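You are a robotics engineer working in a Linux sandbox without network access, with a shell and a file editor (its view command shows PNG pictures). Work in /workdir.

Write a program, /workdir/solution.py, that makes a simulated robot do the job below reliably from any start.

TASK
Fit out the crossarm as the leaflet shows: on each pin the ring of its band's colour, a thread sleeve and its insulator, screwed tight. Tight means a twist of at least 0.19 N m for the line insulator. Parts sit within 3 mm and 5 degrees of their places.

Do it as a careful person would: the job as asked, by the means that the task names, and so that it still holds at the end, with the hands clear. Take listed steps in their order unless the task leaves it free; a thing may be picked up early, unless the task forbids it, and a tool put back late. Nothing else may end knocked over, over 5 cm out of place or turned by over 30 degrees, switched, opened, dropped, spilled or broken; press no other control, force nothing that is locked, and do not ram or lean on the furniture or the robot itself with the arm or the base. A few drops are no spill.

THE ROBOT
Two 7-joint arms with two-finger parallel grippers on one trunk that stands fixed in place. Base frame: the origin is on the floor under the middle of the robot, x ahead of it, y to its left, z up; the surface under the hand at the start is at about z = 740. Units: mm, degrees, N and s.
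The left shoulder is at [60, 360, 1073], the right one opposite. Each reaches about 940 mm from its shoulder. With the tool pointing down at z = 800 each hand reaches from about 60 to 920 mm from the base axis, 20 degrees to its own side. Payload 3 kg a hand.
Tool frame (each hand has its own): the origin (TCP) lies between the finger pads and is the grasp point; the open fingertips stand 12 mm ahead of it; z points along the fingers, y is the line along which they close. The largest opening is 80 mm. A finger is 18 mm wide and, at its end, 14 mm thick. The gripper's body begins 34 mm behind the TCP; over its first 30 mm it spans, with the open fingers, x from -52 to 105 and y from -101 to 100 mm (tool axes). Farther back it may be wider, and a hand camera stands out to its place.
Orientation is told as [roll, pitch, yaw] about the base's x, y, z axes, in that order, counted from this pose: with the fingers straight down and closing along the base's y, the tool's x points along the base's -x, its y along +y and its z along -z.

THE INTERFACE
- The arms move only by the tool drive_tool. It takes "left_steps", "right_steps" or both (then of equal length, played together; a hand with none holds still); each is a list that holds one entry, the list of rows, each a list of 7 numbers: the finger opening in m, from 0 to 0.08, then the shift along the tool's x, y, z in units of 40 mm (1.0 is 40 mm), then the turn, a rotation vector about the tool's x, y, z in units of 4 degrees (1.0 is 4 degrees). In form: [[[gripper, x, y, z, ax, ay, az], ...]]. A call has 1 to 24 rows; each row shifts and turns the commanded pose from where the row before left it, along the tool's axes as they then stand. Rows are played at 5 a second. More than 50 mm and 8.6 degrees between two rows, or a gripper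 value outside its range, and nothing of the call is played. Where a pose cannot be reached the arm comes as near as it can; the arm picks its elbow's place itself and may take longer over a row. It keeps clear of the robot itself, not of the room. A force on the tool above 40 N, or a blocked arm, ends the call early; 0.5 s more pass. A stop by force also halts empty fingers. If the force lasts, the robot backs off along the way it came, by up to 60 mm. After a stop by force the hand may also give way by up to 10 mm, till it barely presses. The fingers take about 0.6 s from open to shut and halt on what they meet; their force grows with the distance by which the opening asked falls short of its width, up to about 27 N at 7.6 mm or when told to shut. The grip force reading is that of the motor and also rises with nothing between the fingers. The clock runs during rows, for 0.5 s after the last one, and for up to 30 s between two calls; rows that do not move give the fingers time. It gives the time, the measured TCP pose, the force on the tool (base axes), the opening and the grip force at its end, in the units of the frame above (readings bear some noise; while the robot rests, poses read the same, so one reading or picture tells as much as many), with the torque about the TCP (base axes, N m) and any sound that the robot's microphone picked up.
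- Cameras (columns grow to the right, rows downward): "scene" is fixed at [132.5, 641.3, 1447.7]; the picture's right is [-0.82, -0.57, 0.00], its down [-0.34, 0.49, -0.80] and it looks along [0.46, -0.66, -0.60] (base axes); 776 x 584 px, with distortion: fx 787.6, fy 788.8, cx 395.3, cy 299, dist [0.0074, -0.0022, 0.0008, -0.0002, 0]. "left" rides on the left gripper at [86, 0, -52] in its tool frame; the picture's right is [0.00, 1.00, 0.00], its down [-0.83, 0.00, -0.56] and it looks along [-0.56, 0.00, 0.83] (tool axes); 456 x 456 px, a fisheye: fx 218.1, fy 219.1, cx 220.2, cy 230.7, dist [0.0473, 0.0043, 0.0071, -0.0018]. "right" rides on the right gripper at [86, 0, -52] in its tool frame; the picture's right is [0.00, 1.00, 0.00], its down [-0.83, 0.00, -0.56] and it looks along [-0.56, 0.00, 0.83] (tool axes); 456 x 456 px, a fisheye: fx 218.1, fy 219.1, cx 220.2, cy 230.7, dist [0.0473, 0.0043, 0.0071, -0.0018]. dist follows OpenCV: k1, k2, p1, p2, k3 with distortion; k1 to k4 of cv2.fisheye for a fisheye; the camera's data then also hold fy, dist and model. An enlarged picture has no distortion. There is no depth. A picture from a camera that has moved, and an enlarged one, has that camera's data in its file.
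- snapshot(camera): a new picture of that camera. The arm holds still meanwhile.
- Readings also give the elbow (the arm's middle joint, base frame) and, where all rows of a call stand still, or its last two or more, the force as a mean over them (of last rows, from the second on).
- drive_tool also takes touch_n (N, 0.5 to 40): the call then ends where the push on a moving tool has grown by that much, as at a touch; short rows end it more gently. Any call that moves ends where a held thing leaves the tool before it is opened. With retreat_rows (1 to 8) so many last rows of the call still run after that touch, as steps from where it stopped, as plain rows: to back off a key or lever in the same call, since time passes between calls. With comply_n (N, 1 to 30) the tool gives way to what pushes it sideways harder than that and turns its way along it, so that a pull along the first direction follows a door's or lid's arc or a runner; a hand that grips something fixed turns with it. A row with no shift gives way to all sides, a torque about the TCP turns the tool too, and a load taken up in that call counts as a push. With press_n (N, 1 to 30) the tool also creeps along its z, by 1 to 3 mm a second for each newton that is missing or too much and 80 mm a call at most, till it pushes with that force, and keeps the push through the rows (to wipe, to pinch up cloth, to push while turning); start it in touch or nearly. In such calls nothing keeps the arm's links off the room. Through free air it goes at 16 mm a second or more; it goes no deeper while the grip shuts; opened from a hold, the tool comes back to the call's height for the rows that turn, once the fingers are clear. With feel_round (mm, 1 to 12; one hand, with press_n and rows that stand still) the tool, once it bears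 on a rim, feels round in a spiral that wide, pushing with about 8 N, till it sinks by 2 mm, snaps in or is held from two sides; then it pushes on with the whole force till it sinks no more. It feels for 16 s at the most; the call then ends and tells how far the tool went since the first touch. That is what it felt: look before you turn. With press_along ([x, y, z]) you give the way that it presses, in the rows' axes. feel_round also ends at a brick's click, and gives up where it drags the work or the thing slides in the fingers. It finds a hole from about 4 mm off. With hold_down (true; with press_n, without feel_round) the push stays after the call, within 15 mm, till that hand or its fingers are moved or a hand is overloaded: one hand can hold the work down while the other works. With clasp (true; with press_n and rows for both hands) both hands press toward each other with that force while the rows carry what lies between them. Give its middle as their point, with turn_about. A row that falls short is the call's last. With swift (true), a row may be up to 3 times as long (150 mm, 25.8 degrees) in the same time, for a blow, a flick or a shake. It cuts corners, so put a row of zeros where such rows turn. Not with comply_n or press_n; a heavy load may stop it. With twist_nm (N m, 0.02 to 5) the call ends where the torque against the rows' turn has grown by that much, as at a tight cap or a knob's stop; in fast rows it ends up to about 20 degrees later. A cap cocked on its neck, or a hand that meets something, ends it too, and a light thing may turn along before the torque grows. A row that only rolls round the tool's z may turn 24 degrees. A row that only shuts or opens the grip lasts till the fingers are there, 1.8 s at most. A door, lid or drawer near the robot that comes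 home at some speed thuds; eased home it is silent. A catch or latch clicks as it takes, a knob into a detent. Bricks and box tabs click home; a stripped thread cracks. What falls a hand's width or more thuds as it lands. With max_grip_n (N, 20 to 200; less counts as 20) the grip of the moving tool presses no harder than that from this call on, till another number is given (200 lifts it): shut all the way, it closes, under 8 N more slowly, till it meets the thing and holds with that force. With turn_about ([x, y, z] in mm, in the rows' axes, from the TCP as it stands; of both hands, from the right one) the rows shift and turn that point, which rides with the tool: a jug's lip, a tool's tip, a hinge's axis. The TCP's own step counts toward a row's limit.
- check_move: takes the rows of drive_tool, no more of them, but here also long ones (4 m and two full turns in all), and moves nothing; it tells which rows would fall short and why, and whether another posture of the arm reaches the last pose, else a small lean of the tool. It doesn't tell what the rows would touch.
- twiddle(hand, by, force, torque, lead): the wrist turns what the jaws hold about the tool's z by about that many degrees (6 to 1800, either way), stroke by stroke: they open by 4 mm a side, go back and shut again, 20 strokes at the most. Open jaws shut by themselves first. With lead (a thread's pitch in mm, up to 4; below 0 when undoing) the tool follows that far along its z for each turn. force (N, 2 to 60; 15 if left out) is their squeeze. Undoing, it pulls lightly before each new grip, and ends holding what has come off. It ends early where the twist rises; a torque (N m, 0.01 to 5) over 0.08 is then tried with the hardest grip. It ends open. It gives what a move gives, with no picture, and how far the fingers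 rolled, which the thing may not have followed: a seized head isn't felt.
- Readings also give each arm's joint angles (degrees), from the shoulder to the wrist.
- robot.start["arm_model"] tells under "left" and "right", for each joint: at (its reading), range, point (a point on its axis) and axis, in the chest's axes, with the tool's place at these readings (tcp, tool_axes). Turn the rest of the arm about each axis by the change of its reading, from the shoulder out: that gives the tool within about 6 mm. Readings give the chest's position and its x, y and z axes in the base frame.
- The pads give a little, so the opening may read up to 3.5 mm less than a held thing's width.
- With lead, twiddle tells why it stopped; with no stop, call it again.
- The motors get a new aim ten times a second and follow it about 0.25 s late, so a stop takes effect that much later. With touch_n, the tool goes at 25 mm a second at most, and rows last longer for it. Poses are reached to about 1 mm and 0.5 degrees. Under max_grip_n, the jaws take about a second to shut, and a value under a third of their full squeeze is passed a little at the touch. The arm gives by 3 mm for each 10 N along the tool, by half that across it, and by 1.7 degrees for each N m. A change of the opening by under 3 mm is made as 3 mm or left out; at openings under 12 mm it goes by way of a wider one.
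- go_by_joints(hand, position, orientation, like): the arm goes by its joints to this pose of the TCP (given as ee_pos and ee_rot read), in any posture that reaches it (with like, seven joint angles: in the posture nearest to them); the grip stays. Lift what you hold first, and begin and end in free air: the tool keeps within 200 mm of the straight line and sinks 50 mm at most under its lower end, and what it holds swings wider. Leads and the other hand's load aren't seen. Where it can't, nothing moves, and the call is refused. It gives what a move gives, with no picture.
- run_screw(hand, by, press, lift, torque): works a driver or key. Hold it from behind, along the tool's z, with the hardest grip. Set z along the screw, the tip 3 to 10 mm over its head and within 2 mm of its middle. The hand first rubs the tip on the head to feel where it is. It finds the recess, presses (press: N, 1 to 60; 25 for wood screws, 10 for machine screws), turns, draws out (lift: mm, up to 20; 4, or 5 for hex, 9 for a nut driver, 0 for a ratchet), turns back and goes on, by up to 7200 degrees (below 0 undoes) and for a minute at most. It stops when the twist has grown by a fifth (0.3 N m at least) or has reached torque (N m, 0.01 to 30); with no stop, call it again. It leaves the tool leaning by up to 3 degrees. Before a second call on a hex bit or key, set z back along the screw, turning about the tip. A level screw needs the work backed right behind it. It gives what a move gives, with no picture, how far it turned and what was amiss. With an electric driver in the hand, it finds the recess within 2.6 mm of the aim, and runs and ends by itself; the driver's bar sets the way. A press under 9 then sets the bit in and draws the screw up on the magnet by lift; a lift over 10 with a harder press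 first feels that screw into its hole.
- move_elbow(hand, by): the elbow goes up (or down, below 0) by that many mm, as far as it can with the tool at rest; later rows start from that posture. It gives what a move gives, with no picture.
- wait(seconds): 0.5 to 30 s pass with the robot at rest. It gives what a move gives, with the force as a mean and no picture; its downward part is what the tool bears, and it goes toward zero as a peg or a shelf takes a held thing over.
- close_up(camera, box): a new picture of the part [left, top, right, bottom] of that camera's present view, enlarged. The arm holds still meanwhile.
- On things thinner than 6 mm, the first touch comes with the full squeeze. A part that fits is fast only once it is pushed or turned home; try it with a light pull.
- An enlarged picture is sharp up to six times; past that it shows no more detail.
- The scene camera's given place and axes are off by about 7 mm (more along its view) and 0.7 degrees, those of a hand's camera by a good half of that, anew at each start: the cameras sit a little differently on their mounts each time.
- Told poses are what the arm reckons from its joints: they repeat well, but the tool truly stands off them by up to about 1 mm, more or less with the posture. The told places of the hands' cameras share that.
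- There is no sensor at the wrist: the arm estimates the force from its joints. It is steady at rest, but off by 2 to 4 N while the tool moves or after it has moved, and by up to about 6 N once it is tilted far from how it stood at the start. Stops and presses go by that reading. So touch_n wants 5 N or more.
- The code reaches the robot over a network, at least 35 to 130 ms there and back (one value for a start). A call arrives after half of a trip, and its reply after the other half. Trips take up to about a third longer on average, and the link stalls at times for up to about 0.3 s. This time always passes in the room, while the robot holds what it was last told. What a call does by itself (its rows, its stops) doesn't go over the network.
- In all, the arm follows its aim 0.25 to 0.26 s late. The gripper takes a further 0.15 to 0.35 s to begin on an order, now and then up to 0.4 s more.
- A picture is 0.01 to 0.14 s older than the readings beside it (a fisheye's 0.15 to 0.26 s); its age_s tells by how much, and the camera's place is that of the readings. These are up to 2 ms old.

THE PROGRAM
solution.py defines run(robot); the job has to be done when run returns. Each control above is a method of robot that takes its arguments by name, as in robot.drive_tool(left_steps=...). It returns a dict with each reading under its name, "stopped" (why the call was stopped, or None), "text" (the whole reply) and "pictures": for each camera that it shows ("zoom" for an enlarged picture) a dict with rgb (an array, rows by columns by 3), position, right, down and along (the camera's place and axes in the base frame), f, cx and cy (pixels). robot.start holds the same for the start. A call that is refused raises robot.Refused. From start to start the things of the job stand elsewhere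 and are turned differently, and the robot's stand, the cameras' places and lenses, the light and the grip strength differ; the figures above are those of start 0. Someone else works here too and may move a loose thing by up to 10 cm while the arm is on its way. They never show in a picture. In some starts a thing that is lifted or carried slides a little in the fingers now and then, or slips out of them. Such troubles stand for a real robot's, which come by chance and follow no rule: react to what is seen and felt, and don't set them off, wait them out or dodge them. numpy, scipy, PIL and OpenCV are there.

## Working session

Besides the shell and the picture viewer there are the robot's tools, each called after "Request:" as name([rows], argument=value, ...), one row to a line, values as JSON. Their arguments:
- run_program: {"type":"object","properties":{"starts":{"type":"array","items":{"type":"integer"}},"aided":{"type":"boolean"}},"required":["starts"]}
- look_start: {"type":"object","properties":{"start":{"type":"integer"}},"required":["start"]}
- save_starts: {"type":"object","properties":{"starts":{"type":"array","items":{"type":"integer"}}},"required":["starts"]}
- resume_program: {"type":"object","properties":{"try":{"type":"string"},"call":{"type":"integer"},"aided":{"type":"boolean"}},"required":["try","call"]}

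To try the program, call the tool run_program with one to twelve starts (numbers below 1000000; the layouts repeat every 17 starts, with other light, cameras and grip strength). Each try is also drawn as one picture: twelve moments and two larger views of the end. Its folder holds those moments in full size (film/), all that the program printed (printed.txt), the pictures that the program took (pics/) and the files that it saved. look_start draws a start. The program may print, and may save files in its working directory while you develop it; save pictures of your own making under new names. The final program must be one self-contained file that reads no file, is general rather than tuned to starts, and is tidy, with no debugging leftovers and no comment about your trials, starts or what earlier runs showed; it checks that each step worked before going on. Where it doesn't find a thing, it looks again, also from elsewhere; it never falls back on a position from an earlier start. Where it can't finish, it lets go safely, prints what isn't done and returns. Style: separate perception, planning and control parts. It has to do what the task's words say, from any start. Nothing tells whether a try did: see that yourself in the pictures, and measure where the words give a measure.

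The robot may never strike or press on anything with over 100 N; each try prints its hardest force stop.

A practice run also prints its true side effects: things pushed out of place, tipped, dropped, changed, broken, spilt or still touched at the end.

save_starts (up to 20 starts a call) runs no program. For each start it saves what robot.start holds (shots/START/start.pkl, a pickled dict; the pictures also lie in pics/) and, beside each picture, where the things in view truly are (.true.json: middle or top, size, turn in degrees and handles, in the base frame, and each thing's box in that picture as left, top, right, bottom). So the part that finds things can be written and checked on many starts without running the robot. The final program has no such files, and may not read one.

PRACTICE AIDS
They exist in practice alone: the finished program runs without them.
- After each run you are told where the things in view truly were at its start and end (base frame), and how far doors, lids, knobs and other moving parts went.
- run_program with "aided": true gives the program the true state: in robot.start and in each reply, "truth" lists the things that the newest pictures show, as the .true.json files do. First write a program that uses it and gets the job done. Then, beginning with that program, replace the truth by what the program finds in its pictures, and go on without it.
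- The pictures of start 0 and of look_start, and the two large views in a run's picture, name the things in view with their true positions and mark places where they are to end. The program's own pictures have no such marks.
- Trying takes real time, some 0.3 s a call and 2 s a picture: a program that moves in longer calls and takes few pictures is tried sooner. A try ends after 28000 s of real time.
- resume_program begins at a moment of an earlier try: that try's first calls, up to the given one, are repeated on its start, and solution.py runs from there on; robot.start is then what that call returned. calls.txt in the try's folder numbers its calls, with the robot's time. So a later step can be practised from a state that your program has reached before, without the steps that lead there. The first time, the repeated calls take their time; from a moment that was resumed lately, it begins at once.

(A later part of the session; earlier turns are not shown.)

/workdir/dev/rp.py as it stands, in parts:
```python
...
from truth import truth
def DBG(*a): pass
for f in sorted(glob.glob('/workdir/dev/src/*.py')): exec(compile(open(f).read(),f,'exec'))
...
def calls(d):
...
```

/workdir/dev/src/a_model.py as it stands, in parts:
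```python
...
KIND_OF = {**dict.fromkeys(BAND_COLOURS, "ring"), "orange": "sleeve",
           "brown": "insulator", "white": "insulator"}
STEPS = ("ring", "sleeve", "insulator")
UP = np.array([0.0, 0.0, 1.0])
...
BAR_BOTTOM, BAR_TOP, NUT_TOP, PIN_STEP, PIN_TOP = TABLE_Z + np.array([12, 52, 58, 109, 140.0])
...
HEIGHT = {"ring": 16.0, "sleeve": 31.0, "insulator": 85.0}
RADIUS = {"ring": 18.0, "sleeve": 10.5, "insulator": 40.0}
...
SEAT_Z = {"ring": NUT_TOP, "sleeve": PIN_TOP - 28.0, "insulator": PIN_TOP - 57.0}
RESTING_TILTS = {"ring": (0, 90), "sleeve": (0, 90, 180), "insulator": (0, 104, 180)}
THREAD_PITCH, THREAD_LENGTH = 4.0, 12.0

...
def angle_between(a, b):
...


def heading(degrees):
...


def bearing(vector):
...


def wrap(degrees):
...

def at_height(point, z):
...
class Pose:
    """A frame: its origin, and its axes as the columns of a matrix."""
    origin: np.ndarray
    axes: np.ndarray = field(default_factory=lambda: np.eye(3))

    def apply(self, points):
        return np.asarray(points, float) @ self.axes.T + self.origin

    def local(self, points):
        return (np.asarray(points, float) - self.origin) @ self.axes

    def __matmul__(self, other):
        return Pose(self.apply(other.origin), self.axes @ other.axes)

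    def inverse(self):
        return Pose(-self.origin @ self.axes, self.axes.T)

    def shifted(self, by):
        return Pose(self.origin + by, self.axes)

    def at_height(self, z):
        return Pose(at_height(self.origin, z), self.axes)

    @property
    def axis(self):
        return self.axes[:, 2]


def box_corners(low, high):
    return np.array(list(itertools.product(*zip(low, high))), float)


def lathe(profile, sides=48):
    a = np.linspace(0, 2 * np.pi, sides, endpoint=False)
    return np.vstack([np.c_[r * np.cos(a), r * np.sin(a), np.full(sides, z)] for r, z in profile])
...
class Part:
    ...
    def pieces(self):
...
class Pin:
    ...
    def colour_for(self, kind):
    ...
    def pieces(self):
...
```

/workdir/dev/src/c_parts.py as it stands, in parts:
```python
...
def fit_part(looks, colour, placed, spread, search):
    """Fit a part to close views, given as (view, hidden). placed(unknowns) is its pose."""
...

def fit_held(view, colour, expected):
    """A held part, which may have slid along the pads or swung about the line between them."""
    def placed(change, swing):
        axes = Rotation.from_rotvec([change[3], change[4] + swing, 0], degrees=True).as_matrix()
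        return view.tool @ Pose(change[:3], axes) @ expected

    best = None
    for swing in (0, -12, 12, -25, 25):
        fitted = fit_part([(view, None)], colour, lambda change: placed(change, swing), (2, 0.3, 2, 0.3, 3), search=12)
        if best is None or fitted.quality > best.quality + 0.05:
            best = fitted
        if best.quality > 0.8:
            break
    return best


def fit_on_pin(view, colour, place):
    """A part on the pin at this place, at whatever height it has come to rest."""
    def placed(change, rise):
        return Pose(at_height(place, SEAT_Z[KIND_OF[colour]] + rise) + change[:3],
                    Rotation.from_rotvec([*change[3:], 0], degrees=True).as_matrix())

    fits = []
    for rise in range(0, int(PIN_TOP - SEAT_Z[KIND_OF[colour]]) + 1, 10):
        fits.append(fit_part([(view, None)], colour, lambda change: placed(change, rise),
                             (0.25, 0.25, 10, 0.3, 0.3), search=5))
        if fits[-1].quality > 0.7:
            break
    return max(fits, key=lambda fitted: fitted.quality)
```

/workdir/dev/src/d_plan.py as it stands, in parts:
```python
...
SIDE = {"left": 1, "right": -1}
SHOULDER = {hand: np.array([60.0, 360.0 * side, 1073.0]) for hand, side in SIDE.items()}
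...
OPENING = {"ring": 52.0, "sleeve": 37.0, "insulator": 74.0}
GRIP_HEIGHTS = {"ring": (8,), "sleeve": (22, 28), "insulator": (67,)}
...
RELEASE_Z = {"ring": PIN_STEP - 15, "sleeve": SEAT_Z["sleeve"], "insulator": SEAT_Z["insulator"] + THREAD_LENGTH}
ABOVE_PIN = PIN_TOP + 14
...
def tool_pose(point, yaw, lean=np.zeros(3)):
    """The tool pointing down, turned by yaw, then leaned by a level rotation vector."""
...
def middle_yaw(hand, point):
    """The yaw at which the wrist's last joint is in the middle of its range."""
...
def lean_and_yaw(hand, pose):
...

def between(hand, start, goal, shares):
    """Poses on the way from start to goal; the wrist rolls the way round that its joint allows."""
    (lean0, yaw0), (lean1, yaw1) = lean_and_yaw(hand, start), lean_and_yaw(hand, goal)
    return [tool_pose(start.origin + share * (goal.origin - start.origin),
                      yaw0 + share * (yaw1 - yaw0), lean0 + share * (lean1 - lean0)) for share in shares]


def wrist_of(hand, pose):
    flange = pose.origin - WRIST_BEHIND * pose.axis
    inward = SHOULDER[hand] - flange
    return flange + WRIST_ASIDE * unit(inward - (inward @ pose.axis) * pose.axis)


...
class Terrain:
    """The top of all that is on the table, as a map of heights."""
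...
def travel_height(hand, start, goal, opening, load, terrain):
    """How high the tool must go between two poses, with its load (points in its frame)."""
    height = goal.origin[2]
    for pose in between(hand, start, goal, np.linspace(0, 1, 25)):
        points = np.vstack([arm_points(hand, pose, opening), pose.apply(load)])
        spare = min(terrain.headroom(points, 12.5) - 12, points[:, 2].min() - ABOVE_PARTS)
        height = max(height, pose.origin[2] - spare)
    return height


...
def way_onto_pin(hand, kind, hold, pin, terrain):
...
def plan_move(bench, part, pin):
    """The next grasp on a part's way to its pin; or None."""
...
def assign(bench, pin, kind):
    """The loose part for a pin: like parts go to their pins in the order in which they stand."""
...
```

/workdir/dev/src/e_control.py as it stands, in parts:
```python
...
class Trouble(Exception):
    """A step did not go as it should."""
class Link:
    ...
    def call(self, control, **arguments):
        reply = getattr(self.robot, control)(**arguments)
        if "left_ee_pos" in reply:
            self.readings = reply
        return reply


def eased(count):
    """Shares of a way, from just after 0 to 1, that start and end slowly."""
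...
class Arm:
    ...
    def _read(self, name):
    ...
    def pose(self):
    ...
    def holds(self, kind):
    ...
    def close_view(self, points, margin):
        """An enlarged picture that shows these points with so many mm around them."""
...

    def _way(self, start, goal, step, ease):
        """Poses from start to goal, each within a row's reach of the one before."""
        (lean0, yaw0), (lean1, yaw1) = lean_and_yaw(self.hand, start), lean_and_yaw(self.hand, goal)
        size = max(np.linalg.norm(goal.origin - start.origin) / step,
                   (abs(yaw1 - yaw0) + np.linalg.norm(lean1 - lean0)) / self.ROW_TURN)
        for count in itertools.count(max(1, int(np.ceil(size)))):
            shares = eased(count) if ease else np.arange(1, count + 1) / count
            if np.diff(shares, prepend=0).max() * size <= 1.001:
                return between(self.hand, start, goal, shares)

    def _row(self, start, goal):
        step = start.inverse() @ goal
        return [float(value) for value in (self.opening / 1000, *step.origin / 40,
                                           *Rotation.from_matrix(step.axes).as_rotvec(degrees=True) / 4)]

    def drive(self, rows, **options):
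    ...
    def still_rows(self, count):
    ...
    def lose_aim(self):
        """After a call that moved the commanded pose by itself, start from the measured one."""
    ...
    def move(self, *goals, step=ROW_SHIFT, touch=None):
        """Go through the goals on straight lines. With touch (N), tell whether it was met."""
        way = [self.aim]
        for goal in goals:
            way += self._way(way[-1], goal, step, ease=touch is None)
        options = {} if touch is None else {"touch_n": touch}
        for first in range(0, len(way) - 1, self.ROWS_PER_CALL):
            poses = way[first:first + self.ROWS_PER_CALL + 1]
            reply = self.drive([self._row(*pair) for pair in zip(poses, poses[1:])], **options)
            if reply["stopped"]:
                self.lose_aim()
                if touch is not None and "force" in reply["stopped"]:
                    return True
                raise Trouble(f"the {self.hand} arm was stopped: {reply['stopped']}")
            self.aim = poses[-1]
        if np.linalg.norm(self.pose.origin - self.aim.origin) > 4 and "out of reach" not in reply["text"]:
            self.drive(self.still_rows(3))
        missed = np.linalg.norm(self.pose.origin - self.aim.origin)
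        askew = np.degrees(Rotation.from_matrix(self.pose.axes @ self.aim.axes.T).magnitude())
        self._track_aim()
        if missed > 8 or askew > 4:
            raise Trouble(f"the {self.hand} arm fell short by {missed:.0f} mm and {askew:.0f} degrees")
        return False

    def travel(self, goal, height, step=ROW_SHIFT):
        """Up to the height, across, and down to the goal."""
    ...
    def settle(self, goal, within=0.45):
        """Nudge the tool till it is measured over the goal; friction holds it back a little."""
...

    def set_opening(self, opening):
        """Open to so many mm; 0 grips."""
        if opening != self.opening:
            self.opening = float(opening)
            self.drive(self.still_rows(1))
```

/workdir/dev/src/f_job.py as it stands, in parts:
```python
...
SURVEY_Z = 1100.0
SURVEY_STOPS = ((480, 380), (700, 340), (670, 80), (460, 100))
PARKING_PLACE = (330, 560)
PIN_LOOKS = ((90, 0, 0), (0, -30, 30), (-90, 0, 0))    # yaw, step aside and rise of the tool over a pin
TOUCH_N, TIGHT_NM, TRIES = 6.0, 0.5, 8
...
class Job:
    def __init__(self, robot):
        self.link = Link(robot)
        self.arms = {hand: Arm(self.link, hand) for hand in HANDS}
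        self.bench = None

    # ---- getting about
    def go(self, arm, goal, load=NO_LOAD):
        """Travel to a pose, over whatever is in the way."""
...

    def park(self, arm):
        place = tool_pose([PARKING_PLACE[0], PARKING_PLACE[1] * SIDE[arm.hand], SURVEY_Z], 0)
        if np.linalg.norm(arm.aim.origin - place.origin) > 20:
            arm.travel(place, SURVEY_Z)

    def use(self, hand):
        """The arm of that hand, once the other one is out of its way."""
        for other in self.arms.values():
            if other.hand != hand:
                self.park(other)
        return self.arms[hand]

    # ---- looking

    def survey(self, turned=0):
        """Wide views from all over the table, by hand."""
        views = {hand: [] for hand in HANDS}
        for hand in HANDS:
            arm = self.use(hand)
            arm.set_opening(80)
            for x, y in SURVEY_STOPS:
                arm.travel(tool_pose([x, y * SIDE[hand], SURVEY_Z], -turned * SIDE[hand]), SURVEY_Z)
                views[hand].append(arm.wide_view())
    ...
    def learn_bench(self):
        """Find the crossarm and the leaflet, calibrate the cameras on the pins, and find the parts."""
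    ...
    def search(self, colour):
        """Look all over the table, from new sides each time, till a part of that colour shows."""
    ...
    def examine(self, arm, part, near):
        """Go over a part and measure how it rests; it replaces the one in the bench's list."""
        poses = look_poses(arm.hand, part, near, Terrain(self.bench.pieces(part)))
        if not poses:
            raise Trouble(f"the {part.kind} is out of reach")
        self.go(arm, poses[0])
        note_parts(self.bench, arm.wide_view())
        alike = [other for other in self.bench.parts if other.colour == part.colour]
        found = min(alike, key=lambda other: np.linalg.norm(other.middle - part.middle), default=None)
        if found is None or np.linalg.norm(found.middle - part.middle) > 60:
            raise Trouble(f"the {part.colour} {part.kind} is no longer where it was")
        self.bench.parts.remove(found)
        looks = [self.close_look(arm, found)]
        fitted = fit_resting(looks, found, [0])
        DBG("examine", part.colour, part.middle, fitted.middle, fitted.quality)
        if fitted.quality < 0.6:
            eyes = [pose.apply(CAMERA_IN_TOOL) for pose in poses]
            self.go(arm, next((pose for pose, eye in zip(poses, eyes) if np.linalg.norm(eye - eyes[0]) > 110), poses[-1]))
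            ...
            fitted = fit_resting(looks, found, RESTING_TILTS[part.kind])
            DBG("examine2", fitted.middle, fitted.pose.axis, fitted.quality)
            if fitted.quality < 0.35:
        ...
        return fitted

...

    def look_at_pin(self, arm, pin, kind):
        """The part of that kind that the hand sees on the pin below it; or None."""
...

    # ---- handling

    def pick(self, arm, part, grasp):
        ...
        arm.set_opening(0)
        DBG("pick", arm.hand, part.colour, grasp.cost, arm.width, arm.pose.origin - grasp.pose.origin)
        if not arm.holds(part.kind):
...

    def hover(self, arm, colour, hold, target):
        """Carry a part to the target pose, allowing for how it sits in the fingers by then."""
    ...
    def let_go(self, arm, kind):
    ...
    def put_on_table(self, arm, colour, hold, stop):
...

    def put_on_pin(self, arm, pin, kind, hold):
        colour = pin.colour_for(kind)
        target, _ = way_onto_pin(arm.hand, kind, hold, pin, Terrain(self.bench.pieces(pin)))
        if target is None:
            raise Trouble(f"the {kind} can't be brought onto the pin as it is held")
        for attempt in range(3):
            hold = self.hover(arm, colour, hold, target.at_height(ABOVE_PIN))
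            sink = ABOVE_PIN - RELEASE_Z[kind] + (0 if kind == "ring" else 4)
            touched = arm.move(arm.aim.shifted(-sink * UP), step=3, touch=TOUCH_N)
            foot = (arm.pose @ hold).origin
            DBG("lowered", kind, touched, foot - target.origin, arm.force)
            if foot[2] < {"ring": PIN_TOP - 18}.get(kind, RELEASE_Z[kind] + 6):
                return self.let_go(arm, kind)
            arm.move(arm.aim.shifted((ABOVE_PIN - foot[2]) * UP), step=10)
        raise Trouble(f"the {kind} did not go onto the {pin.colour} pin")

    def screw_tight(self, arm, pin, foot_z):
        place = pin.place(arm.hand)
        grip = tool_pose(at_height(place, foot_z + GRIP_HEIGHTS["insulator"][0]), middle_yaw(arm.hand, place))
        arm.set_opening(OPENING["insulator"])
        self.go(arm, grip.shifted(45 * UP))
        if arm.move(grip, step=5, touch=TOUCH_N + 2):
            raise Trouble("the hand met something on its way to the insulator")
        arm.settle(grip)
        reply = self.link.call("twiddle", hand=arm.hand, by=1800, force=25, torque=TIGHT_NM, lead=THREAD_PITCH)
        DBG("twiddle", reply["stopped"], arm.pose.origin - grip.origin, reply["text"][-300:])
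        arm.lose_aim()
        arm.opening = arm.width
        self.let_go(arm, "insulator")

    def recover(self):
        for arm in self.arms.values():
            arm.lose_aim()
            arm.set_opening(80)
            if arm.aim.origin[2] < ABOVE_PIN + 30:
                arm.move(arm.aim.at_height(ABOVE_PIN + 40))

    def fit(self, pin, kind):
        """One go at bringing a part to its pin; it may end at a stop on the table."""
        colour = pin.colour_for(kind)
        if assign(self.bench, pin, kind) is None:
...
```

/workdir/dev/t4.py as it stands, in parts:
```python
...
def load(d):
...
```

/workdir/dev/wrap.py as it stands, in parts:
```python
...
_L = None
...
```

```bash
cd /workdir/dev; python3 - <<'E'
import pickle
L=pickle.load(open(f'/workdir/runs/014_start5/calls.pkl','rb'))
last=None
for i in range(160,206):
    n,k,r=L[i]
    s=[(t['centre'],t['tilt']) for t in r.get('truth',[]) if 'sleeve' in t['name']]
    if s!=last: print(i,n,r.get('right_ee_pos'),r.get('right_grip_width'),s)
    last=s
E
```

```text
160 snapshot None None [([670.0, 169.0, 867.0], 0), ([670.0, -30.0, 867.0], 0), ([540.0, -460.0, 755.0], 0), ([610.0, -88.0, 755.0], 0)]
165 drive_tool [608.1, -89.2, 762.3] 20.5 [([670.0, 169.0, 867.0], 0), ([670.0, -30.0, 867.0], 0), ([540.0, -460.0, 755.0], 0), ([610.0, -89.0, 756.0], 0)]
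166 drive_tool [668.6, -231.7, 916.3] 20.5 [([670.0, 169.0, 867.0], 0), ([670.0, -30.0, 867.0], 0), ([540.0, -460.0, 755.0], 0), ([670.0, -230.0, 910.0], 0)]
168 drive_tool [666.1, -235.4, 918.3] 20.5 [([670.0, 169.0, 867.0], 0), ([670.0, -30.0, 867.0], 0), ([540.0, -460.0, 755.0], 0), ([668.0, -233.0, 912.0], 7)]
169 close_up None None [([670.0, 169.0, 867.0], 0), ([670.0, -30.0, 867.0], 0), ([540.0, -460.0, 755.0], 0), ([668.0, -234.0, 912.0], 7)]
170 drive_tool [663.4, -240.5, 920.1] 20.5 [([670.0, 169.0, 867.0], 0), ([670.0, -30.0, 867.0], 0), ([540.0, -460.0, 755.0], 0), ([665.0, -237.0, 914.0], 13)]
172 drive_tool [663.4, -241.8, 920.2] 20.5 [([670.0, 169.0, 867.0], 0), ([670.0, -30.0, 867.0], 0), ([540.0, -460.0, 755.0], 0), ([665.0, -238.0, 914.0], 13)]
173 drive_tool [663.5, -241.4, 900.0] 20.5 [([670.0, 169.0, 867.0], 0), ([670.0, -30.0, 867.0], 0), ([540.0, -460.0, 755.0], 0), ([665.0, -238.0, 894.0], 13)]
174 drive_tool [662.7, -241.3, 919.9] 20.5 [([670.0, 169.0, 867.0], 0), ([670.0, -30.0, 867.0], 0), ([540.0, -460.0, 755.0], 0), ([665.0, -238.0, 914.0], 13)]
177 drive_tool [663.7, -241.5, 918.8] 20.5 [([670.0, 169.0, 867.0], 0), ([670.0, -30.0, 867.0], 0), ([540.0, -460.0, 755.0], 0), ([666.0, -238.0, 913.0], 13)]
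178 drive_tool [663.9, -241.8, 899.8] 20.5 [([670.0, 169.0, 867.0], 0), ([670.0, -30.0, 867.0], 0), ([540.0, -460.0, 755.0], 0), ([666.0, -238.0, 894.0], 13)]
179 drive_tool [663.7, -241.5, 919.5] 20.5 [([670.0, 169.0, 867.0], 0), ([670.0, -30.0, 867.0], 0), ([540.0, -460.0, 755.0], 0), ([665.0, -238.0, 913.0], 13)]
182 drive_tool [663.1, -241.7, 919.1] 20.5 [([670.0, 169.0, 867.0], 0), ([670.0, -30.0, 867.0], 0), ([540.0, -460.0, 755.0], 0), ([665.0, -238.0, 913.0], 14)]
183 drive_tool [662.8, -242.1, 899.4] 20.5 [([670.0, 169.0, 867.0], 0), ([670.0, -30.0, 867.0], 0), ([540.0, -460.0, 755.0], 0), ([665.0, -238.0, 894.0], 14)]
184 drive_tool [663.2, -242.1, 919.5] 20.5 [([670.0, 169.0, 867.0], 0), ([670.0, -30.0, 867.0], 0), ([540.0, -460.0, 755.0], 0), ([665.0, -239.0, 914.0], 14)]
186 drive_tool [663.2, -242.0, 919.5] 79.2 [([670.0, 169.0, 867.0], 0), ([670.0, -30.0, 867.0], 0), ([540.0, -460.0, 755.0], 0), ([460.0, -464.0, 755.0], 0)]
194 drive_tool [540.2, -459.9, 761.4] 21.1 [([670.0, 169.0, 867.0], 0), ([670.0, -30.0, 867.0], 0), ([540.0, -460.0, 756.0], 0), ([460.0, -464.0, 755.0], 0)]
195 drive_tool [670.1, -230.5, 914.0] 21.1 [([670.0, 169.0, 867.0], 0), ([670.0, -30.0, 867.0], 0), ([670.0, -230.0, 908.0], 0), ([460.0, -464.0, 755.0], 0)]
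197 drive_tool [668.9, -230.7, 915.3] 21.1 [([670.0, 169.0, 867.0], 0), ([670.0, -30.0, 867.0], 0), ([669.0, -230.0, 909.0], 1), ([460.0, -464.0, 755.0], 0)]
198 drive_tool [669.8, -230.6, 915.1] 21.1 [([670.0, 169.0, 867.0], 0), ([670.0, -30.0, 867.0], 0), ([670.0, -230.0, 909.0], 1), ([460.0, -464.0, 755.0], 0)]
199 drive_tool [670.1, -229.9, 873.4] 21.1 [([670.0, 169.0, 867.0], 0), ([670.0, -30.0, 867.0], 0), ([670.0, -230.0, 868.0], 1), ([460.0, -464.0, 755.0], 0)]
200 drive_tool [670.0, -229.9, 873.4] 37.0 [([670.0, 169.0, 867.0], 0), ([670.0, -30.0, 867.0], 0), ([670.0, -230.0, 867.0], 0), ([460.0, -464.0, 755.0], 0)]
```

```bash
cd /workdir/dev; cat >> wrap.py <<'E'
def TRUE(point, kind=""):
    th = [t for t in _L.log[-1][2].get("truth", []) if kind in t["name"]]
    if not th: return "T:-"
    t = min(th, key=lambda t: np.linalg.norm(np.array(t["centre"]) - point))
    return "T:%s/%s" % (np.round(np.array(t["centre"]) - point, 1).tolist(), t["tilt"])
E
python3 - <<'E'
s=open('src/d_plan.py').read()
old=s[s.index("def between("):s.index("def wrist_of")]
new='''def swing(hand, start, goal, roll=None):
    """Lean and yaw at both ends of a move, so that the wrist rolls the way round that its joint allows."""
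    (lean0, yaw0), (lean1, yaw1) = lean_and_yaw(hand, start), lean_and_yaw(hand, goal)
    if roll is not None:
        by_joint = bearing(start.origin - SHOULDER[hand]) + SIDE[hand] * roll
        yaw0 = by_joint + wrap(yaw0 - by_joint)
    if abs(wrap(yaw1 - yaw0)) < 5:
        yaw1 = yaw0 + wrap(yaw1 - yaw0)
    return np.r_[lean0, yaw0], np.r_[lean1, yaw1]


def between(start, goal, angles, shares):
    """Poses at these shares of the way from start to goal; angles is their swing."""
    turns = [angles[0] + share * (angles[1] - angles[0]) for share in shares]
    return [tool_pose(start.origin + share * (goal.origin - start.origin), turned[3], turned[:3])
            for share, turned in zip(shares, turns)]


'''
s=s.replace(old,new)
s=s.replace("between(hand, start, goal, np.linspace(0, 1, 25))","between(start, goal, swing(hand, start, goal), np.linspace(0, 1, 25))")
open('src/d_plan.py','w').write(s)

s=open('src/e_control.py').read()
old=s[s.index("    def _way(self"):s.index("    def _row(self")]
new='''    def _way(self, start, goal, roll, step, ease):
        """Poses from start to goal, each within a row's reach of the one before."""
        angles = swing(self.hand, start, goal, roll)
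        change = angles[1] - angles[0]
        size = max(np.linalg.norm(goal.origin - start.origin) / step,
                   (abs(change[3]) + np.linalg.norm(change[:3])) / self.ROW_TURN)
        for count in itertools.count(max(1, int(np.ceil(size)))):
            shares = eased(count) if ease else np.arange(1, count + 1) / count
            if np.diff(shares, prepend=0).max() * size <= 1.001:
                return between(start, goal, angles, shares), roll + SIDE[self.hand] * change[3]

'''
s=s.replace(old,new)
s=s.replace('''        way = [self.aim]
        for goal in goals:
            way += self._way(way[-1], goal, step, ease=touch is None)
''','''        way, roll = [self.aim], self.joints[6]
        for goal in goals:
            poses, roll = self._way(way[-1], goal, roll, step, ease=touch is None)
            way += poses
''')
s=s.replace('''    @property
    def force(self):''','''    @property
    def joints(self):
        return self._read("joint angles")

    @property
    def twisted(self):
        """Whether the elbow has wandered far from its usual place."""
        return abs(self.joints[2]) > 45

    @property
    def force(self):''')
s=s.replace('''        reply = getattr(self.robot, control)(**arguments)
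''','''        try:
            reply = getattr(self.robot, control)(**arguments)
        except self.robot.Refused as refusal:
            raise Trouble(f"{control} was refused: {refusal}")
''')
s=s.replace('''    def set_opening(self''','''    def straighten(self, position, posture):
        """Go by the joints to a place in free air, pointing down, in that posture."""
        self.link.call("go_by_joints", hand=self.hand, position=[float(value) for value in position],
                       orientation=[0, 0, 0], like=list(posture))
        self.lose_aim()

    def feel_down(self, force):
        """From a touch on a rim, feel for the hole and push straight down till it sinks no more."""
        self.drive(self.still_rows(4), press_n=force, feel_round=3.5,
                   press_along=[float(value) for value in -self.aim.axes[2]])
        self.lose_aim()

    def twiddle(self, degrees, torque):
        """Turn what lies between the fingers along its thread. Tells whether the twist ended it."""
        reply = self.link.call("twiddle", hand=self.hand, by=degrees, force=25, torque=torque,
                               lead=float(np.sign(degrees)) * THREAD_PITCH)
        DBG("twiddle", [l for l in reply["text"].split("\\n") if not l.startswith(("left", "right", "chest"))], self.pose.origin)
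        self.lose_aim()
        self.opening = min(self.width, 80.0)
        return "twist" in reply["text"]

    def set_opening(self''')
open('src/e_control.py','w').write(s)

s=open('src/c_parts.py').read()
old=s[s.index("def fit_held"):]
new='''def fit_held(view, colour, expected):
    """A held part, which may have slid down between the pads, or swung about the line between them."""
    def swung(change, swing):
        axes = Rotation.from_rotvec([0, change[3] + swing, 0], degrees=True).as_matrix()
        return view.tool @ Pose(change[:3], axes) @ expected

    looks, across = [(view, None)], view.tool.axes[:, 1]
    slides = np.array([UP, across, np.cross(UP, across)])
    best = fit_part(looks, colour, lambda change: (view.tool @ expected).shifted(change @ slides), (5, 0.3, 0.1), 14)
    DBG("held H1", best.quality, best.middle - (view.tool @ expected).apply([0, 0, HEIGHT[best.kind] / 2]), TRUE(best.middle))
    if best.quality < 0.4:
        for swing in (0, -12, 12, -25, 25):
            fitted = fit_part(looks, colour, lambda change: swung(change, swing), (2, 0.3, 2, 2), 14)
            if fitted.quality > best.quality + 0.15:
                best = fitted
    return best


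def ring_height(view, colour, place):
    """How high the foot of a ring on a pin is, from the near rim of its hole; or None."""
    toward = bearing(view.camera.origin - place)
    rim = np.array([heading(toward + angle) for angle in np.linspace(-50, 50, 15)]) * RING_HOLE + 15 * UP
    heights = np.arange(BAR_TOP - 14, PIN_TOP - 16, 0.5)
    points = rim + np.array([at_height(place, z) for z in heights])[:, None]
    on_pin, on_ring = (view.share(colour, points + dz * UP)[0] for dz in (4, -4))
    step = on_ring - on_pin
    DBG("ring step", step.max())
    if step.max() < 0.5:
        return None
    best = step > 0.8 * step.max()
    return heights[best].mean()


def fit_on_pin(view, colour, place):
    """A part on the pin at this place, at whatever height it has come to rest."""
    def placed(change, rise):
        return Pose(at_height(place, SEAT_Z[KIND_OF[colour]] + rise) + change[:3],
                    Rotation.from_rotvec([*change[3:], 0], degrees=True).as_matrix())

    fits = []
    for rise in range(0, int(PIN_TOP - SEAT_Z[KIND_OF[colour]]) + 1, 10):
        fits.append(fit_part([(view, None)], colour, lambda change: placed(change, rise),
                             (0.25, 0.25, 10, 0.3, 0.3), search=5))
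        if fits[-1].quality > 0.7:
            break
    return max(fits, key=lambda fitted: fitted.quality)


def height_on_pin(view, colour, place):
    """How high the foot of a part on a pin is; None if the view shows no such part there."""
    if KIND_OF[colour] == "ring":
        return ring_height(view, colour, place)
    part = fit_on_pin(view, colour, place)
    DBG("on pin q", part.quality, part.pose.origin - place, part.pose.axis)
    return part.pose.origin[2] if part.quality > 0.3 else None


'''
s=s.replace(old,new)
open('src/c_parts.py','w').write(s)
s=open('src/a_model.py').read()
s=s.replace("THREAD_PITCH, THREAD_LENGTH = 4.0, 12.0","RING_HOLE, THREAD_PITCH, THREAD_LENGTH = 9.0, 4.0, 12.0")
open('src/a_model.py','w').write(s)

s=open('src/f_job.py').read()
s=s.replace("PARKING_PLACE = (330, 560)","PARKING_PLACE, PARKING_POSTURE = (450, 540), (-25, -20, 0, 138, 0, 62, -25)")
old=s[s.index("    def park(self"):s.index("    # ---- looking")]
new='''    def park(self, arm):
        """Take an arm up and aside, and put its elbow right."""
        place = tool_pose([PARKING_PLACE[0], PARKING_PLACE[1] * SIDE[arm.hand], SURVEY_Z], 0)
        if np.linalg.norm(arm.aim.origin - place.origin) > 20:
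            try:
                arm.travel(place, SURVEY_Z)
            except Trouble:
                if arm.pose.origin[2] < SURVEY_Z - 60:
                    raise
        if arm.twisted or np.linalg.norm(arm.aim.origin - place.origin) > 20:
            arm.straighten(place.origin, PARKING_POSTURE)

    def use(self, hand):
        """The arm of that hand, in a good posture and with the other one out of its way."""
        for arm in self.arms.values():
            if arm.hand != hand:
                self.park(arm)
        if self.arms[hand].twisted:
            self.park(self.arms[hand])
        return self.arms[hand]

'''
s=s.replace(old,new)
s=s.replace('''DBG("examine", part.colour, part.middle, fitted.middle, fitted.quality)''','''DBG("examine", part.colour, part.middle - fitted.middle, fitted.middle, fitted.quality, TRUE(fitted.middle))''')
s=s.replace('''DBG("examine2", fitted.middle, fitted.pose.axis, fitted.quality)''','''DBG("examine2", fitted.middle, fitted.pose.axis, fitted.quality, TRUE(fitted.middle))''')
old=s[s.index("    def look_at_pin"):s.index("    # ---- handling")]
new='''    def height_on_pin(self, arm, pin, kind):
        """How high the foot of the part of that kind on a pin is; None if two looks show none."""
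        place = pin.place(arm.hand)
        above = at_height(place, max(ABOVE_PIN + 30, SEAT_Z[kind] + HEIGHT[kind] + 45))
        yaw = np.clip(wrap(lean_and_yaw(arm.hand, arm.aim)[1] - middle_yaw(arm.hand, above)), -135, 135)
        for turned in (yaw, yaw - 80 * np.sign(yaw)):
            self.go(arm, tool_pose(above, middle_yaw(arm.hand, above) + turned))
            ends = [at_height(place, z) for z in (SEAT_Z[kind], max(SEAT_Z[kind] + HEIGHT[kind] + 15, PIN_TOP))]
            height = height_on_pin(arm.close_view(np.array(ends), RADIUS[kind] + 5), pin.colour_for(kind), place)
            DBG("on pin", kind, height and height - SEAT_Z[kind], TRUE(at_height(place, SEAT_Z[kind] + HEIGHT[kind] / 2), kind))
            if height is not None:
                return height
        return None

'''
s=s.replace(old,new)
old=s[s.index("    def put_on_pin"):]
new='''    def put_on_pin(self, arm, pin, kind, hold):
        target, _ = way_onto_pin(arm.hand, kind, hold, pin, Terrain(self.bench.pieces(pin)))
        if target is None:
            raise Trouble(f"the {kind} can't be brought onto the pin as it is held")
        far_enough = PIN_STEP + 6 if kind == "ring" else RELEASE_Z[kind] + 3
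        for _ in range(3):
            hold = self.hover(arm, pin.colour_for(kind), hold, target.at_height(ABOVE_PIN))
            sink = ABOVE_PIN - RELEASE_Z[kind] + (0 if kind == "ring" else 4)
            touched = arm.move(arm.aim.shifted(-sink * UP), step=3, touch=TOUCH_N)
            DBG("lowered", kind, touched, (arm.pose @ hold).origin - target.origin, arm.force)
            if (arm.pose @ hold).origin[2] > far_enough:
                arm.feel_down(9)
                DBG("felt", kind, (arm.pose @ hold).origin - target.origin, arm.force)
            foot = (arm.pose @ hold).origin[2]
            if foot < far_enough + 4:
                return self.let_go(arm, kind)
            arm.move(arm.aim.shifted((ABOVE_PIN - foot) * UP), step=10)
        raise Trouble(f"the {kind} did not go onto the {pin.colour} pin")

    def screw_tight(self, arm, pin, foot_z):
        place = pin.place(arm.hand)
        grip = tool_pose(at_height(place, foot_z + GRIP_HEIGHTS["insulator"][0]), middle_yaw(arm.hand, place))
        arm.set_opening(OPENING["insulator"])
        self.go(arm, grip.shifted(45 * UP))
        if arm.move(grip, step=5, touch=TOUCH_N + 2):
            raise Trouble("the hand met something on its way to the insulator")
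        arm.settle(grip)
        for _ in range(3):
            if arm.twiddle(1080, TIGHT_NM):
                break
        self.let_go(arm, "insulator")

    def recover(self):
        """Leave both hands empty and raised; what one holds is set down where it came from."""
        for arm in self.arms.values():
            arm.lose_aim()
            if self.carried and self.carried[0] is arm and arm.holds(self.carried[1].kind):
                _, part, hold = self.carried
                self.put_on_table(arm, part.colour, hold, part.pose)
            if arm.opening == 0:
                arm.set_opening(min(arm.width + 16, 80))
            if arm.aim.origin[2] < ABOVE_PIN + 30:
                arm.move(arm.aim.at_height(ABOVE_PIN + 40))
        self.carried = None

    def fit(self, pin, kind):
        """One go at bringing a part to its pin; it may end at a stop on the table."""
        colour = pin.colour_for(kind)
        if assign(self.bench, pin, kind) is None:
            self.search(colour)
        part = assign(self.bench, pin, kind)
        grasp = plan_move(self.bench, part, pin)
        if grasp is None:
            raise Trouble(f"there is no way to take the {colour} {kind}")
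        arm = self.use(grasp.hand)
        part = self.examine(arm, part, grasp.pose)
        grasp = plan_move(self.bench, part, pin)
        if grasp is None:
            raise Trouble(f"there is no way to take the {colour} {kind}")
        if grasp.hand != arm.hand:
            arm = self.use(grasp.hand)
        hold = self.pick(arm, part, grasp)
        self.carried = arm, part, hold
        if grasp.stop is not None:
            return self.put_on_table(arm, colour, hold, grasp.stop)
        self.put_on_pin(arm, pin, kind, hold)
        height = self.height_on_pin(arm, pin, kind)
        if kind == "insulator":
            self.screw_tight(arm, pin, RELEASE_Z[kind])
            height = self.height_on_pin(arm, pin, kind)
        pin.fitted.append(kind)

    def do(self):
        self.learn_bench()
        for kind in STEPS:
            for pin in self.bench.pins:
                for _ in range(4):
                    if kind in pin.fitted or len(pin.fitted) < STEPS.index(kind):
                        break
                    try:
                        self.fit(pin, kind)
                    except Trouble as trouble:
                        print(f"{pin.colour} pin, {kind}: {trouble}"[:90])
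                        DBG("TROUBLE", pin.colour, kind, trouble)
                        self.recover()
        for arm in self.arms.values():
            self.park(arm)


def run(robot):
    Job(robot).do()
'''
s=s.replace(old,new)
s=s.replace("        self.bench = None\n","        self.bench, self.carried = None, None\n")
s=s.replace('''arm.width, arm.pose.origin - grasp.pose.origin)''','''arm.width, arm.pose.origin - grasp.pose.origin, round(angle_between(grasp.pose.axis, -UP)), TRUE(part.middle))''')
open('src/f_job.py','w').write(s)
E
sed -i 's/^def DBG(\*a): pass/def DBG(*a): pass\ndef TRUE(*a): pass/' rp.py; ./build.sh
```

```text
(no output)
```

Request:
run_program(starts=[0,1,2,3,4,5], aided=true)

```text
start 0: the program ran to its end; ended at 882 s after 317 calls; force stops 0; side effects: none; picture: runs/017_start0/film.png
truly, at the start (base frame, mm): phase ring middle [652.0, -66.0, 748.0], turned -134.0 degrees; thread sleeve middle [633.0, 15.0, 755.0], turned 92.0 degrees; phase ring middle [404.0, 84.0, 748.0], turned 161.0 degrees; thread sleeve middle [528.0, -49.0, 755.0], turned 104.0 degrees; phase ring middle [474.0, 169.0, 748.0], turned 162.0 degrees; thread sleeve middle [453.0, -148.0, 755.0], turned -146.0 degrees; phase ring middle [704.0, -376.0, 748.0], turned 51.0 degrees; thread sleeve middle [537.0, 73.0, 755.0], turned -6.0 degrees; line insulator middle [710.0, 307.0, 782.0], turned -7.0 degrees; line insulator middle [690.0, -166.0, 782.0], turned -138.0 degrees; line insulator middle [422.0, -250.0, 782.0], turned 165.0 degrees; line insulator middle [690.0, 190.0, 782.0], turned -119.0 degrees; leaflet middle [864.0, -30.0, 873.0], turned -90.0 degrees
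truly, at the end (base frame, mm): phase ring middle [570.0, 269.0, 806.0], turned -174.0 degrees; phase ring middle [570.0, 70.0, 806.0], turned 176.0 degrees; thread sleeve middle [570.0, -129.0, 867.0], turned -179.0 degrees; phase ring middle [571.0, -130.0, 806.0], turned 86.0 degrees; thread sleeve middle [570.0, -330.0, 867.0], turned -130.0 degrees; phase ring middle [570.0, -330.0, 806.0], turned 55.0 degrees; line insulator middle [570.0, 270.0, 866.0], turned -23.0 degrees; line insulator middle [570.0, 70.0, 866.0], turned -94.0 degrees; line insulator middle [570.0, -130.0, 866.0], turned -174.0 degrees; line insulator middle [570.0, -330.0, 866.0], turned -141.0 degrees

start 1: the program ran to its end; ended at 738 s after 290 calls; force stops 0; side effects: none; picture: runs/017_start1/film.png
truly, at the start (base frame, mm): phase ring middle [414.0, 56.0, 748.0], turned -143.0 degrees; thread sleeve middle [679.0, 300.0, 755.0], turned 117.0 degrees; phase ring middle [616.0, 105.0, 748.0], turned 43.0 degrees; thread sleeve middle [499.0, 249.0, 755.0], turned 26.0 degrees; phase ring middle [481.0, 123.0, 748.0], turned 12.0 degrees; thread sleeve middle [508.0, 59.0, 755.0], turned 160.0 degrees; phase ring middle [625.0, 173.0, 748.0], turned 148.0 degrees; thread sleeve middle [688.0, 9.0, 755.0], turned 19.0 degrees; line insulator middle [836.0, 462.0, 782.0], turned -115.0 degrees; line insulator middle [369.0, -96.0, 782.0], turned 11.0 degrees; line insulator middle [764.0, -238.0, 782.0], turned 164.0 degrees; line insulator middle [358.0, 339.0, 782.0], turned -13.0 degrees
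truly, at the end (base frame, mm): thread sleeve middle [743.0, 151.0, 751.0], turned -156.0 degrees; phase ring middle [570.0, 220.0, 806.0], turned -10.0 degrees; phase ring middle [571.0, 20.0, 806.0], turned -50.0 degrees; phase ring middle [570.0, -180.0, 806.0], turned 0.0 degrees; line insulator middle [570.0, 420.0, 866.0], turned -137.0 degrees; line insulator middle [570.0, 220.0, 866.0], turned 52.0 degrees; line insulator middle [570.0, 20.0, 866.0], turned -176.0 degrees; line insulator middle [358.0, 339.0, 782.0], turned -13.0 degrees
green pin, ring: the fingers did not get the ring
green pin, ring: the green ring is no longer where it was
yellow pin, sleeve: the left arm was stopped: stopped in row 7 (left hand): the held thing
blue pin, sleeve: there is no way to take the orange sleeve
blue pin, sleeve: there is no way to take the orange sleeve
blue pin, sleeve: there is no way to take the orange sleeve
blue pin, sleeve: there is no way to take the orange sleeve

start 2: the program ran to its end; ended at 1146 s after 335 calls; force stops 0; side effects: none; picture: runs/017_start2/film.png
truly, at the start (base frame, mm): phase ring middle [661.0, -56.0, 748.0], turned 98.0 degrees; thread sleeve middle [524.0, 67.0, 755.0], turned 136.0 degrees; phase ring middle [531.0, 255.0, 748.0], turned -116.0 degrees; thread sleeve middle [766.0, 120.0, 755.0], turned -22.0 degrees; phase ring middle [558.0, 4.0, 748.0], turned 48.0 degrees; thread sleeve middle [679.0, 123.0, 755.0], turned -124.0 degrees; phase ring middle [713.0, -348.0, 748.0], turned 101.0 degrees; thread sleeve middle [708.0, 67.0, 755.0], turned 99.0 degrees; line insulator middle [764.0, 382.0, 782.0], turned 63.0 degrees; line insulator middle [717.0, -200.0, 782.0], turned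 174.0 degrees; line insulator middle [578.0, -383.0, 782.0], turned 73.0 degrees; line insulator middle [728.0, 224.0, 782.0], turned -102.0 degrees; leaflet middle [914.0, 20.0, 873.0], turned -90.0 degrees
truly, at the end (base frame, mm): phase ring middle [619.0, 320.0, 806.0], turned 60.0 degrees; phase ring middle [620.0, 120.0, 806.0], turned -177.0 degrees; phase ring middle [620.0, -79.0, 806.0], turned -29.0 degrees; line insulator middle [620.0, 320.0, 866.0], turned 61.0 degrees; line insulator middle [620.0, 119.0, 865.0], turned -120.0 degrees; line insulator middle [620.0, -80.0, 866.0], turned 98.0 degrees; line insulator middle [619.0, -280.0, 865.0], turned -141.0 degrees

start 3: the program ran to its end; ended at 948 s after 315 calls; force stops 0; side effects: none; picture: runs/017_start3/film.png
truly, at the start (base frame, mm): phase ring middle [349.0, -50.0, 748.0], turned 82.0 degrees; thread sleeve middle [653.0, -2.0, 755.0], turned 82.0 degrees; phase ring middle [525.0, 51.0, 748.0], turned -30.0 degrees; thread sleeve middle [639.0, 80.0, 755.0], turned -18.0 degrees; phase ring middle [467.0, 117.0, 748.0], turned -26.0 degrees; thread sleeve middle [417.0, -34.0, 755.0], turned -6.0 degrees; phase ring middle [472.0, -34.0, 748.0], turned 144.0 degrees; thread sleeve middle [483.0, -141.0, 755.0], turned 44.0 degrees; line insulator middle [662.0, 443.0, 782.0], turned -108.0 degrees; line insulator middle [687.0, -107.0, 782.0], turned -86.0 degrees; line insulator middle [687.0, -317.0, 782.0], turned -90.0 degrees; line insulator middle [695.0, 294.0, 782.0], turned 92.0 degrees; leaflet middle [852.0, 17.0, 873.0], turned -88.0 degrees
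truly, at the end (base frame, mm): phase ring middle [570.0, 170.0, 806.0], turned -97.0 degrees; phase ring middle [570.0, -30.0, 806.0], turned -95.0 degrees; line insulator middle [571.0, 370.0, 865.0], turned -97.0 degrees; line insulator middle [570.0, 170.0, 866.0], turned -30.0 degrees; line insulator middle [570.0, -30.0, 866.0], turned -78.0 degrees; line insulator middle [570.0, -230.0, 866.0], turned 25.0 degrees

start 4: the program ran to its end; ended at 833 s after 294 calls; force stops 0; side effects: none; picture: runs/017_start4/film.png
truly, at the start (base frame, mm): phase ring middle [550.0, 173.0, 748.0], turned -147.0 degrees; thread sleeve middle [485.0, 146.0, 755.0], turned 34.0 degrees; phase ring middle [460.0, 299.0, 748.0], turned -108.0 degrees; thread sleeve middle [517.0, 265.0, 755.0], turned 111.0 degrees; phase ring middle [532.0, 68.0, 748.0], turned 14.0 degrees; thread sleeve middle [767.0, 288.0, 755.0], turned -77.0 degrees; phase ring middle [771.0, 138.0, 748.0], turned -3.0 degrees; thread sleeve middle [701.0, 82.0, 755.0], turned 24.0 degrees; line insulator middle [796.0, 502.0, 782.0], turned 12.0 degrees; line insulator middle [715.0, -44.0, 782.0], turned -74.0 degrees; line insulator middle [433.0, -34.0, 782.0], turned -127.0 degrees; line insulator middle [567.0, 489.0, 782.0], turned -127.0 degrees
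truly, at the end (base frame, mm): phase ring middle [620.0, 420.0, 806.0], turned 172.0 degrees; phase ring middle [619.0, 220.0, 806.0], turned -108.0 degrees; phase ring middle [620.0, 21.0, 806.0], turned -66.0 degrees; phase ring middle [620.0, -180.0, 806.0], turned -71.0 degrees; line insulator middle [620.0, 420.0, 866.0], turned 5.0 degrees; line insulator middle [620.0, 20.0, 866.0], turned -82.0 degrees; line insulator middle [620.0, 220.0, 866.0], turned -102.0 degrees; line insulator middle [620.0, -180.0, 866.0], turned -20.0 degrees

start 5: the program ran to its end; ended at 834 s after 300 calls; force stops 0; side effects: none; picture: runs/017_start5/film.png
truly, at the start (base frame, mm): phase ring middle [451.0, -108.0, 748.0], turned 54.0 degrees; thread sleeve middle [751.0, 102.0, 755.0], turned 1.0 degrees; phase ring middle [815.0, 24.0, 748.0], turned 102.0 degrees; thread sleeve middle [621.0, 190.0, 755.0], turned -50.0 degrees; phase ring middle [549.0, -79.0, 748.0], turned 7.0 degrees; thread sleeve middle [540.0, -460.0, 755.0], turned 164.0 degrees; phase ring middle [504.0, -287.0, 748.0], turned 36.0 degrees; thread sleeve middle [610.0, -88.0, 755.0], turned 102.0 degrees; line insulator middle [829.0, 255.0, 782.0], turned -149.0 degrees; line insulator middle [783.0, -304.0, 782.0], turned -109.0 degrees; line insulator middle [646.0, -568.0, 782.0], turned -35.0 degrees; line insulator middle [733.0, -146.0, 782.0], turned -53.0 degrees
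truly, at the end (base frame, mm): phase ring middle [670.0, 170.0, 806.0], turned 88.0 degrees; thread sleeve middle [670.0, -31.0, 867.0], turned -74.0 degrees; phase ring middle [670.0, -30.0, 806.0], turned 171.0 degrees; thread sleeve middle [670.0, 170.0, 867.0], turned 55.0 degrees; phase ring middle [669.0, -230.0, 806.0], turned 27.0 degrees; thread sleeve middle [671.0, -430.0, 867.0], turned -147.0 degrees; phase ring middle [670.0, -430.0, 806.0], turned 22.0 degrees; thread sleeve middle [670.0, -230.0, 867.0], turned 172.0 degrees; line insulator middle [670.0, 170.0, 866.0], turned -157.0 degrees; line insulator middle [670.0, -30.0, 866.0], turned -66.0 degrees; line insulator middle [670.0, -230.0, 866.0], turned -8.0 degrees; line insulator middle [670.0, -430.0, 866.0], turned -13.0 degrees
```

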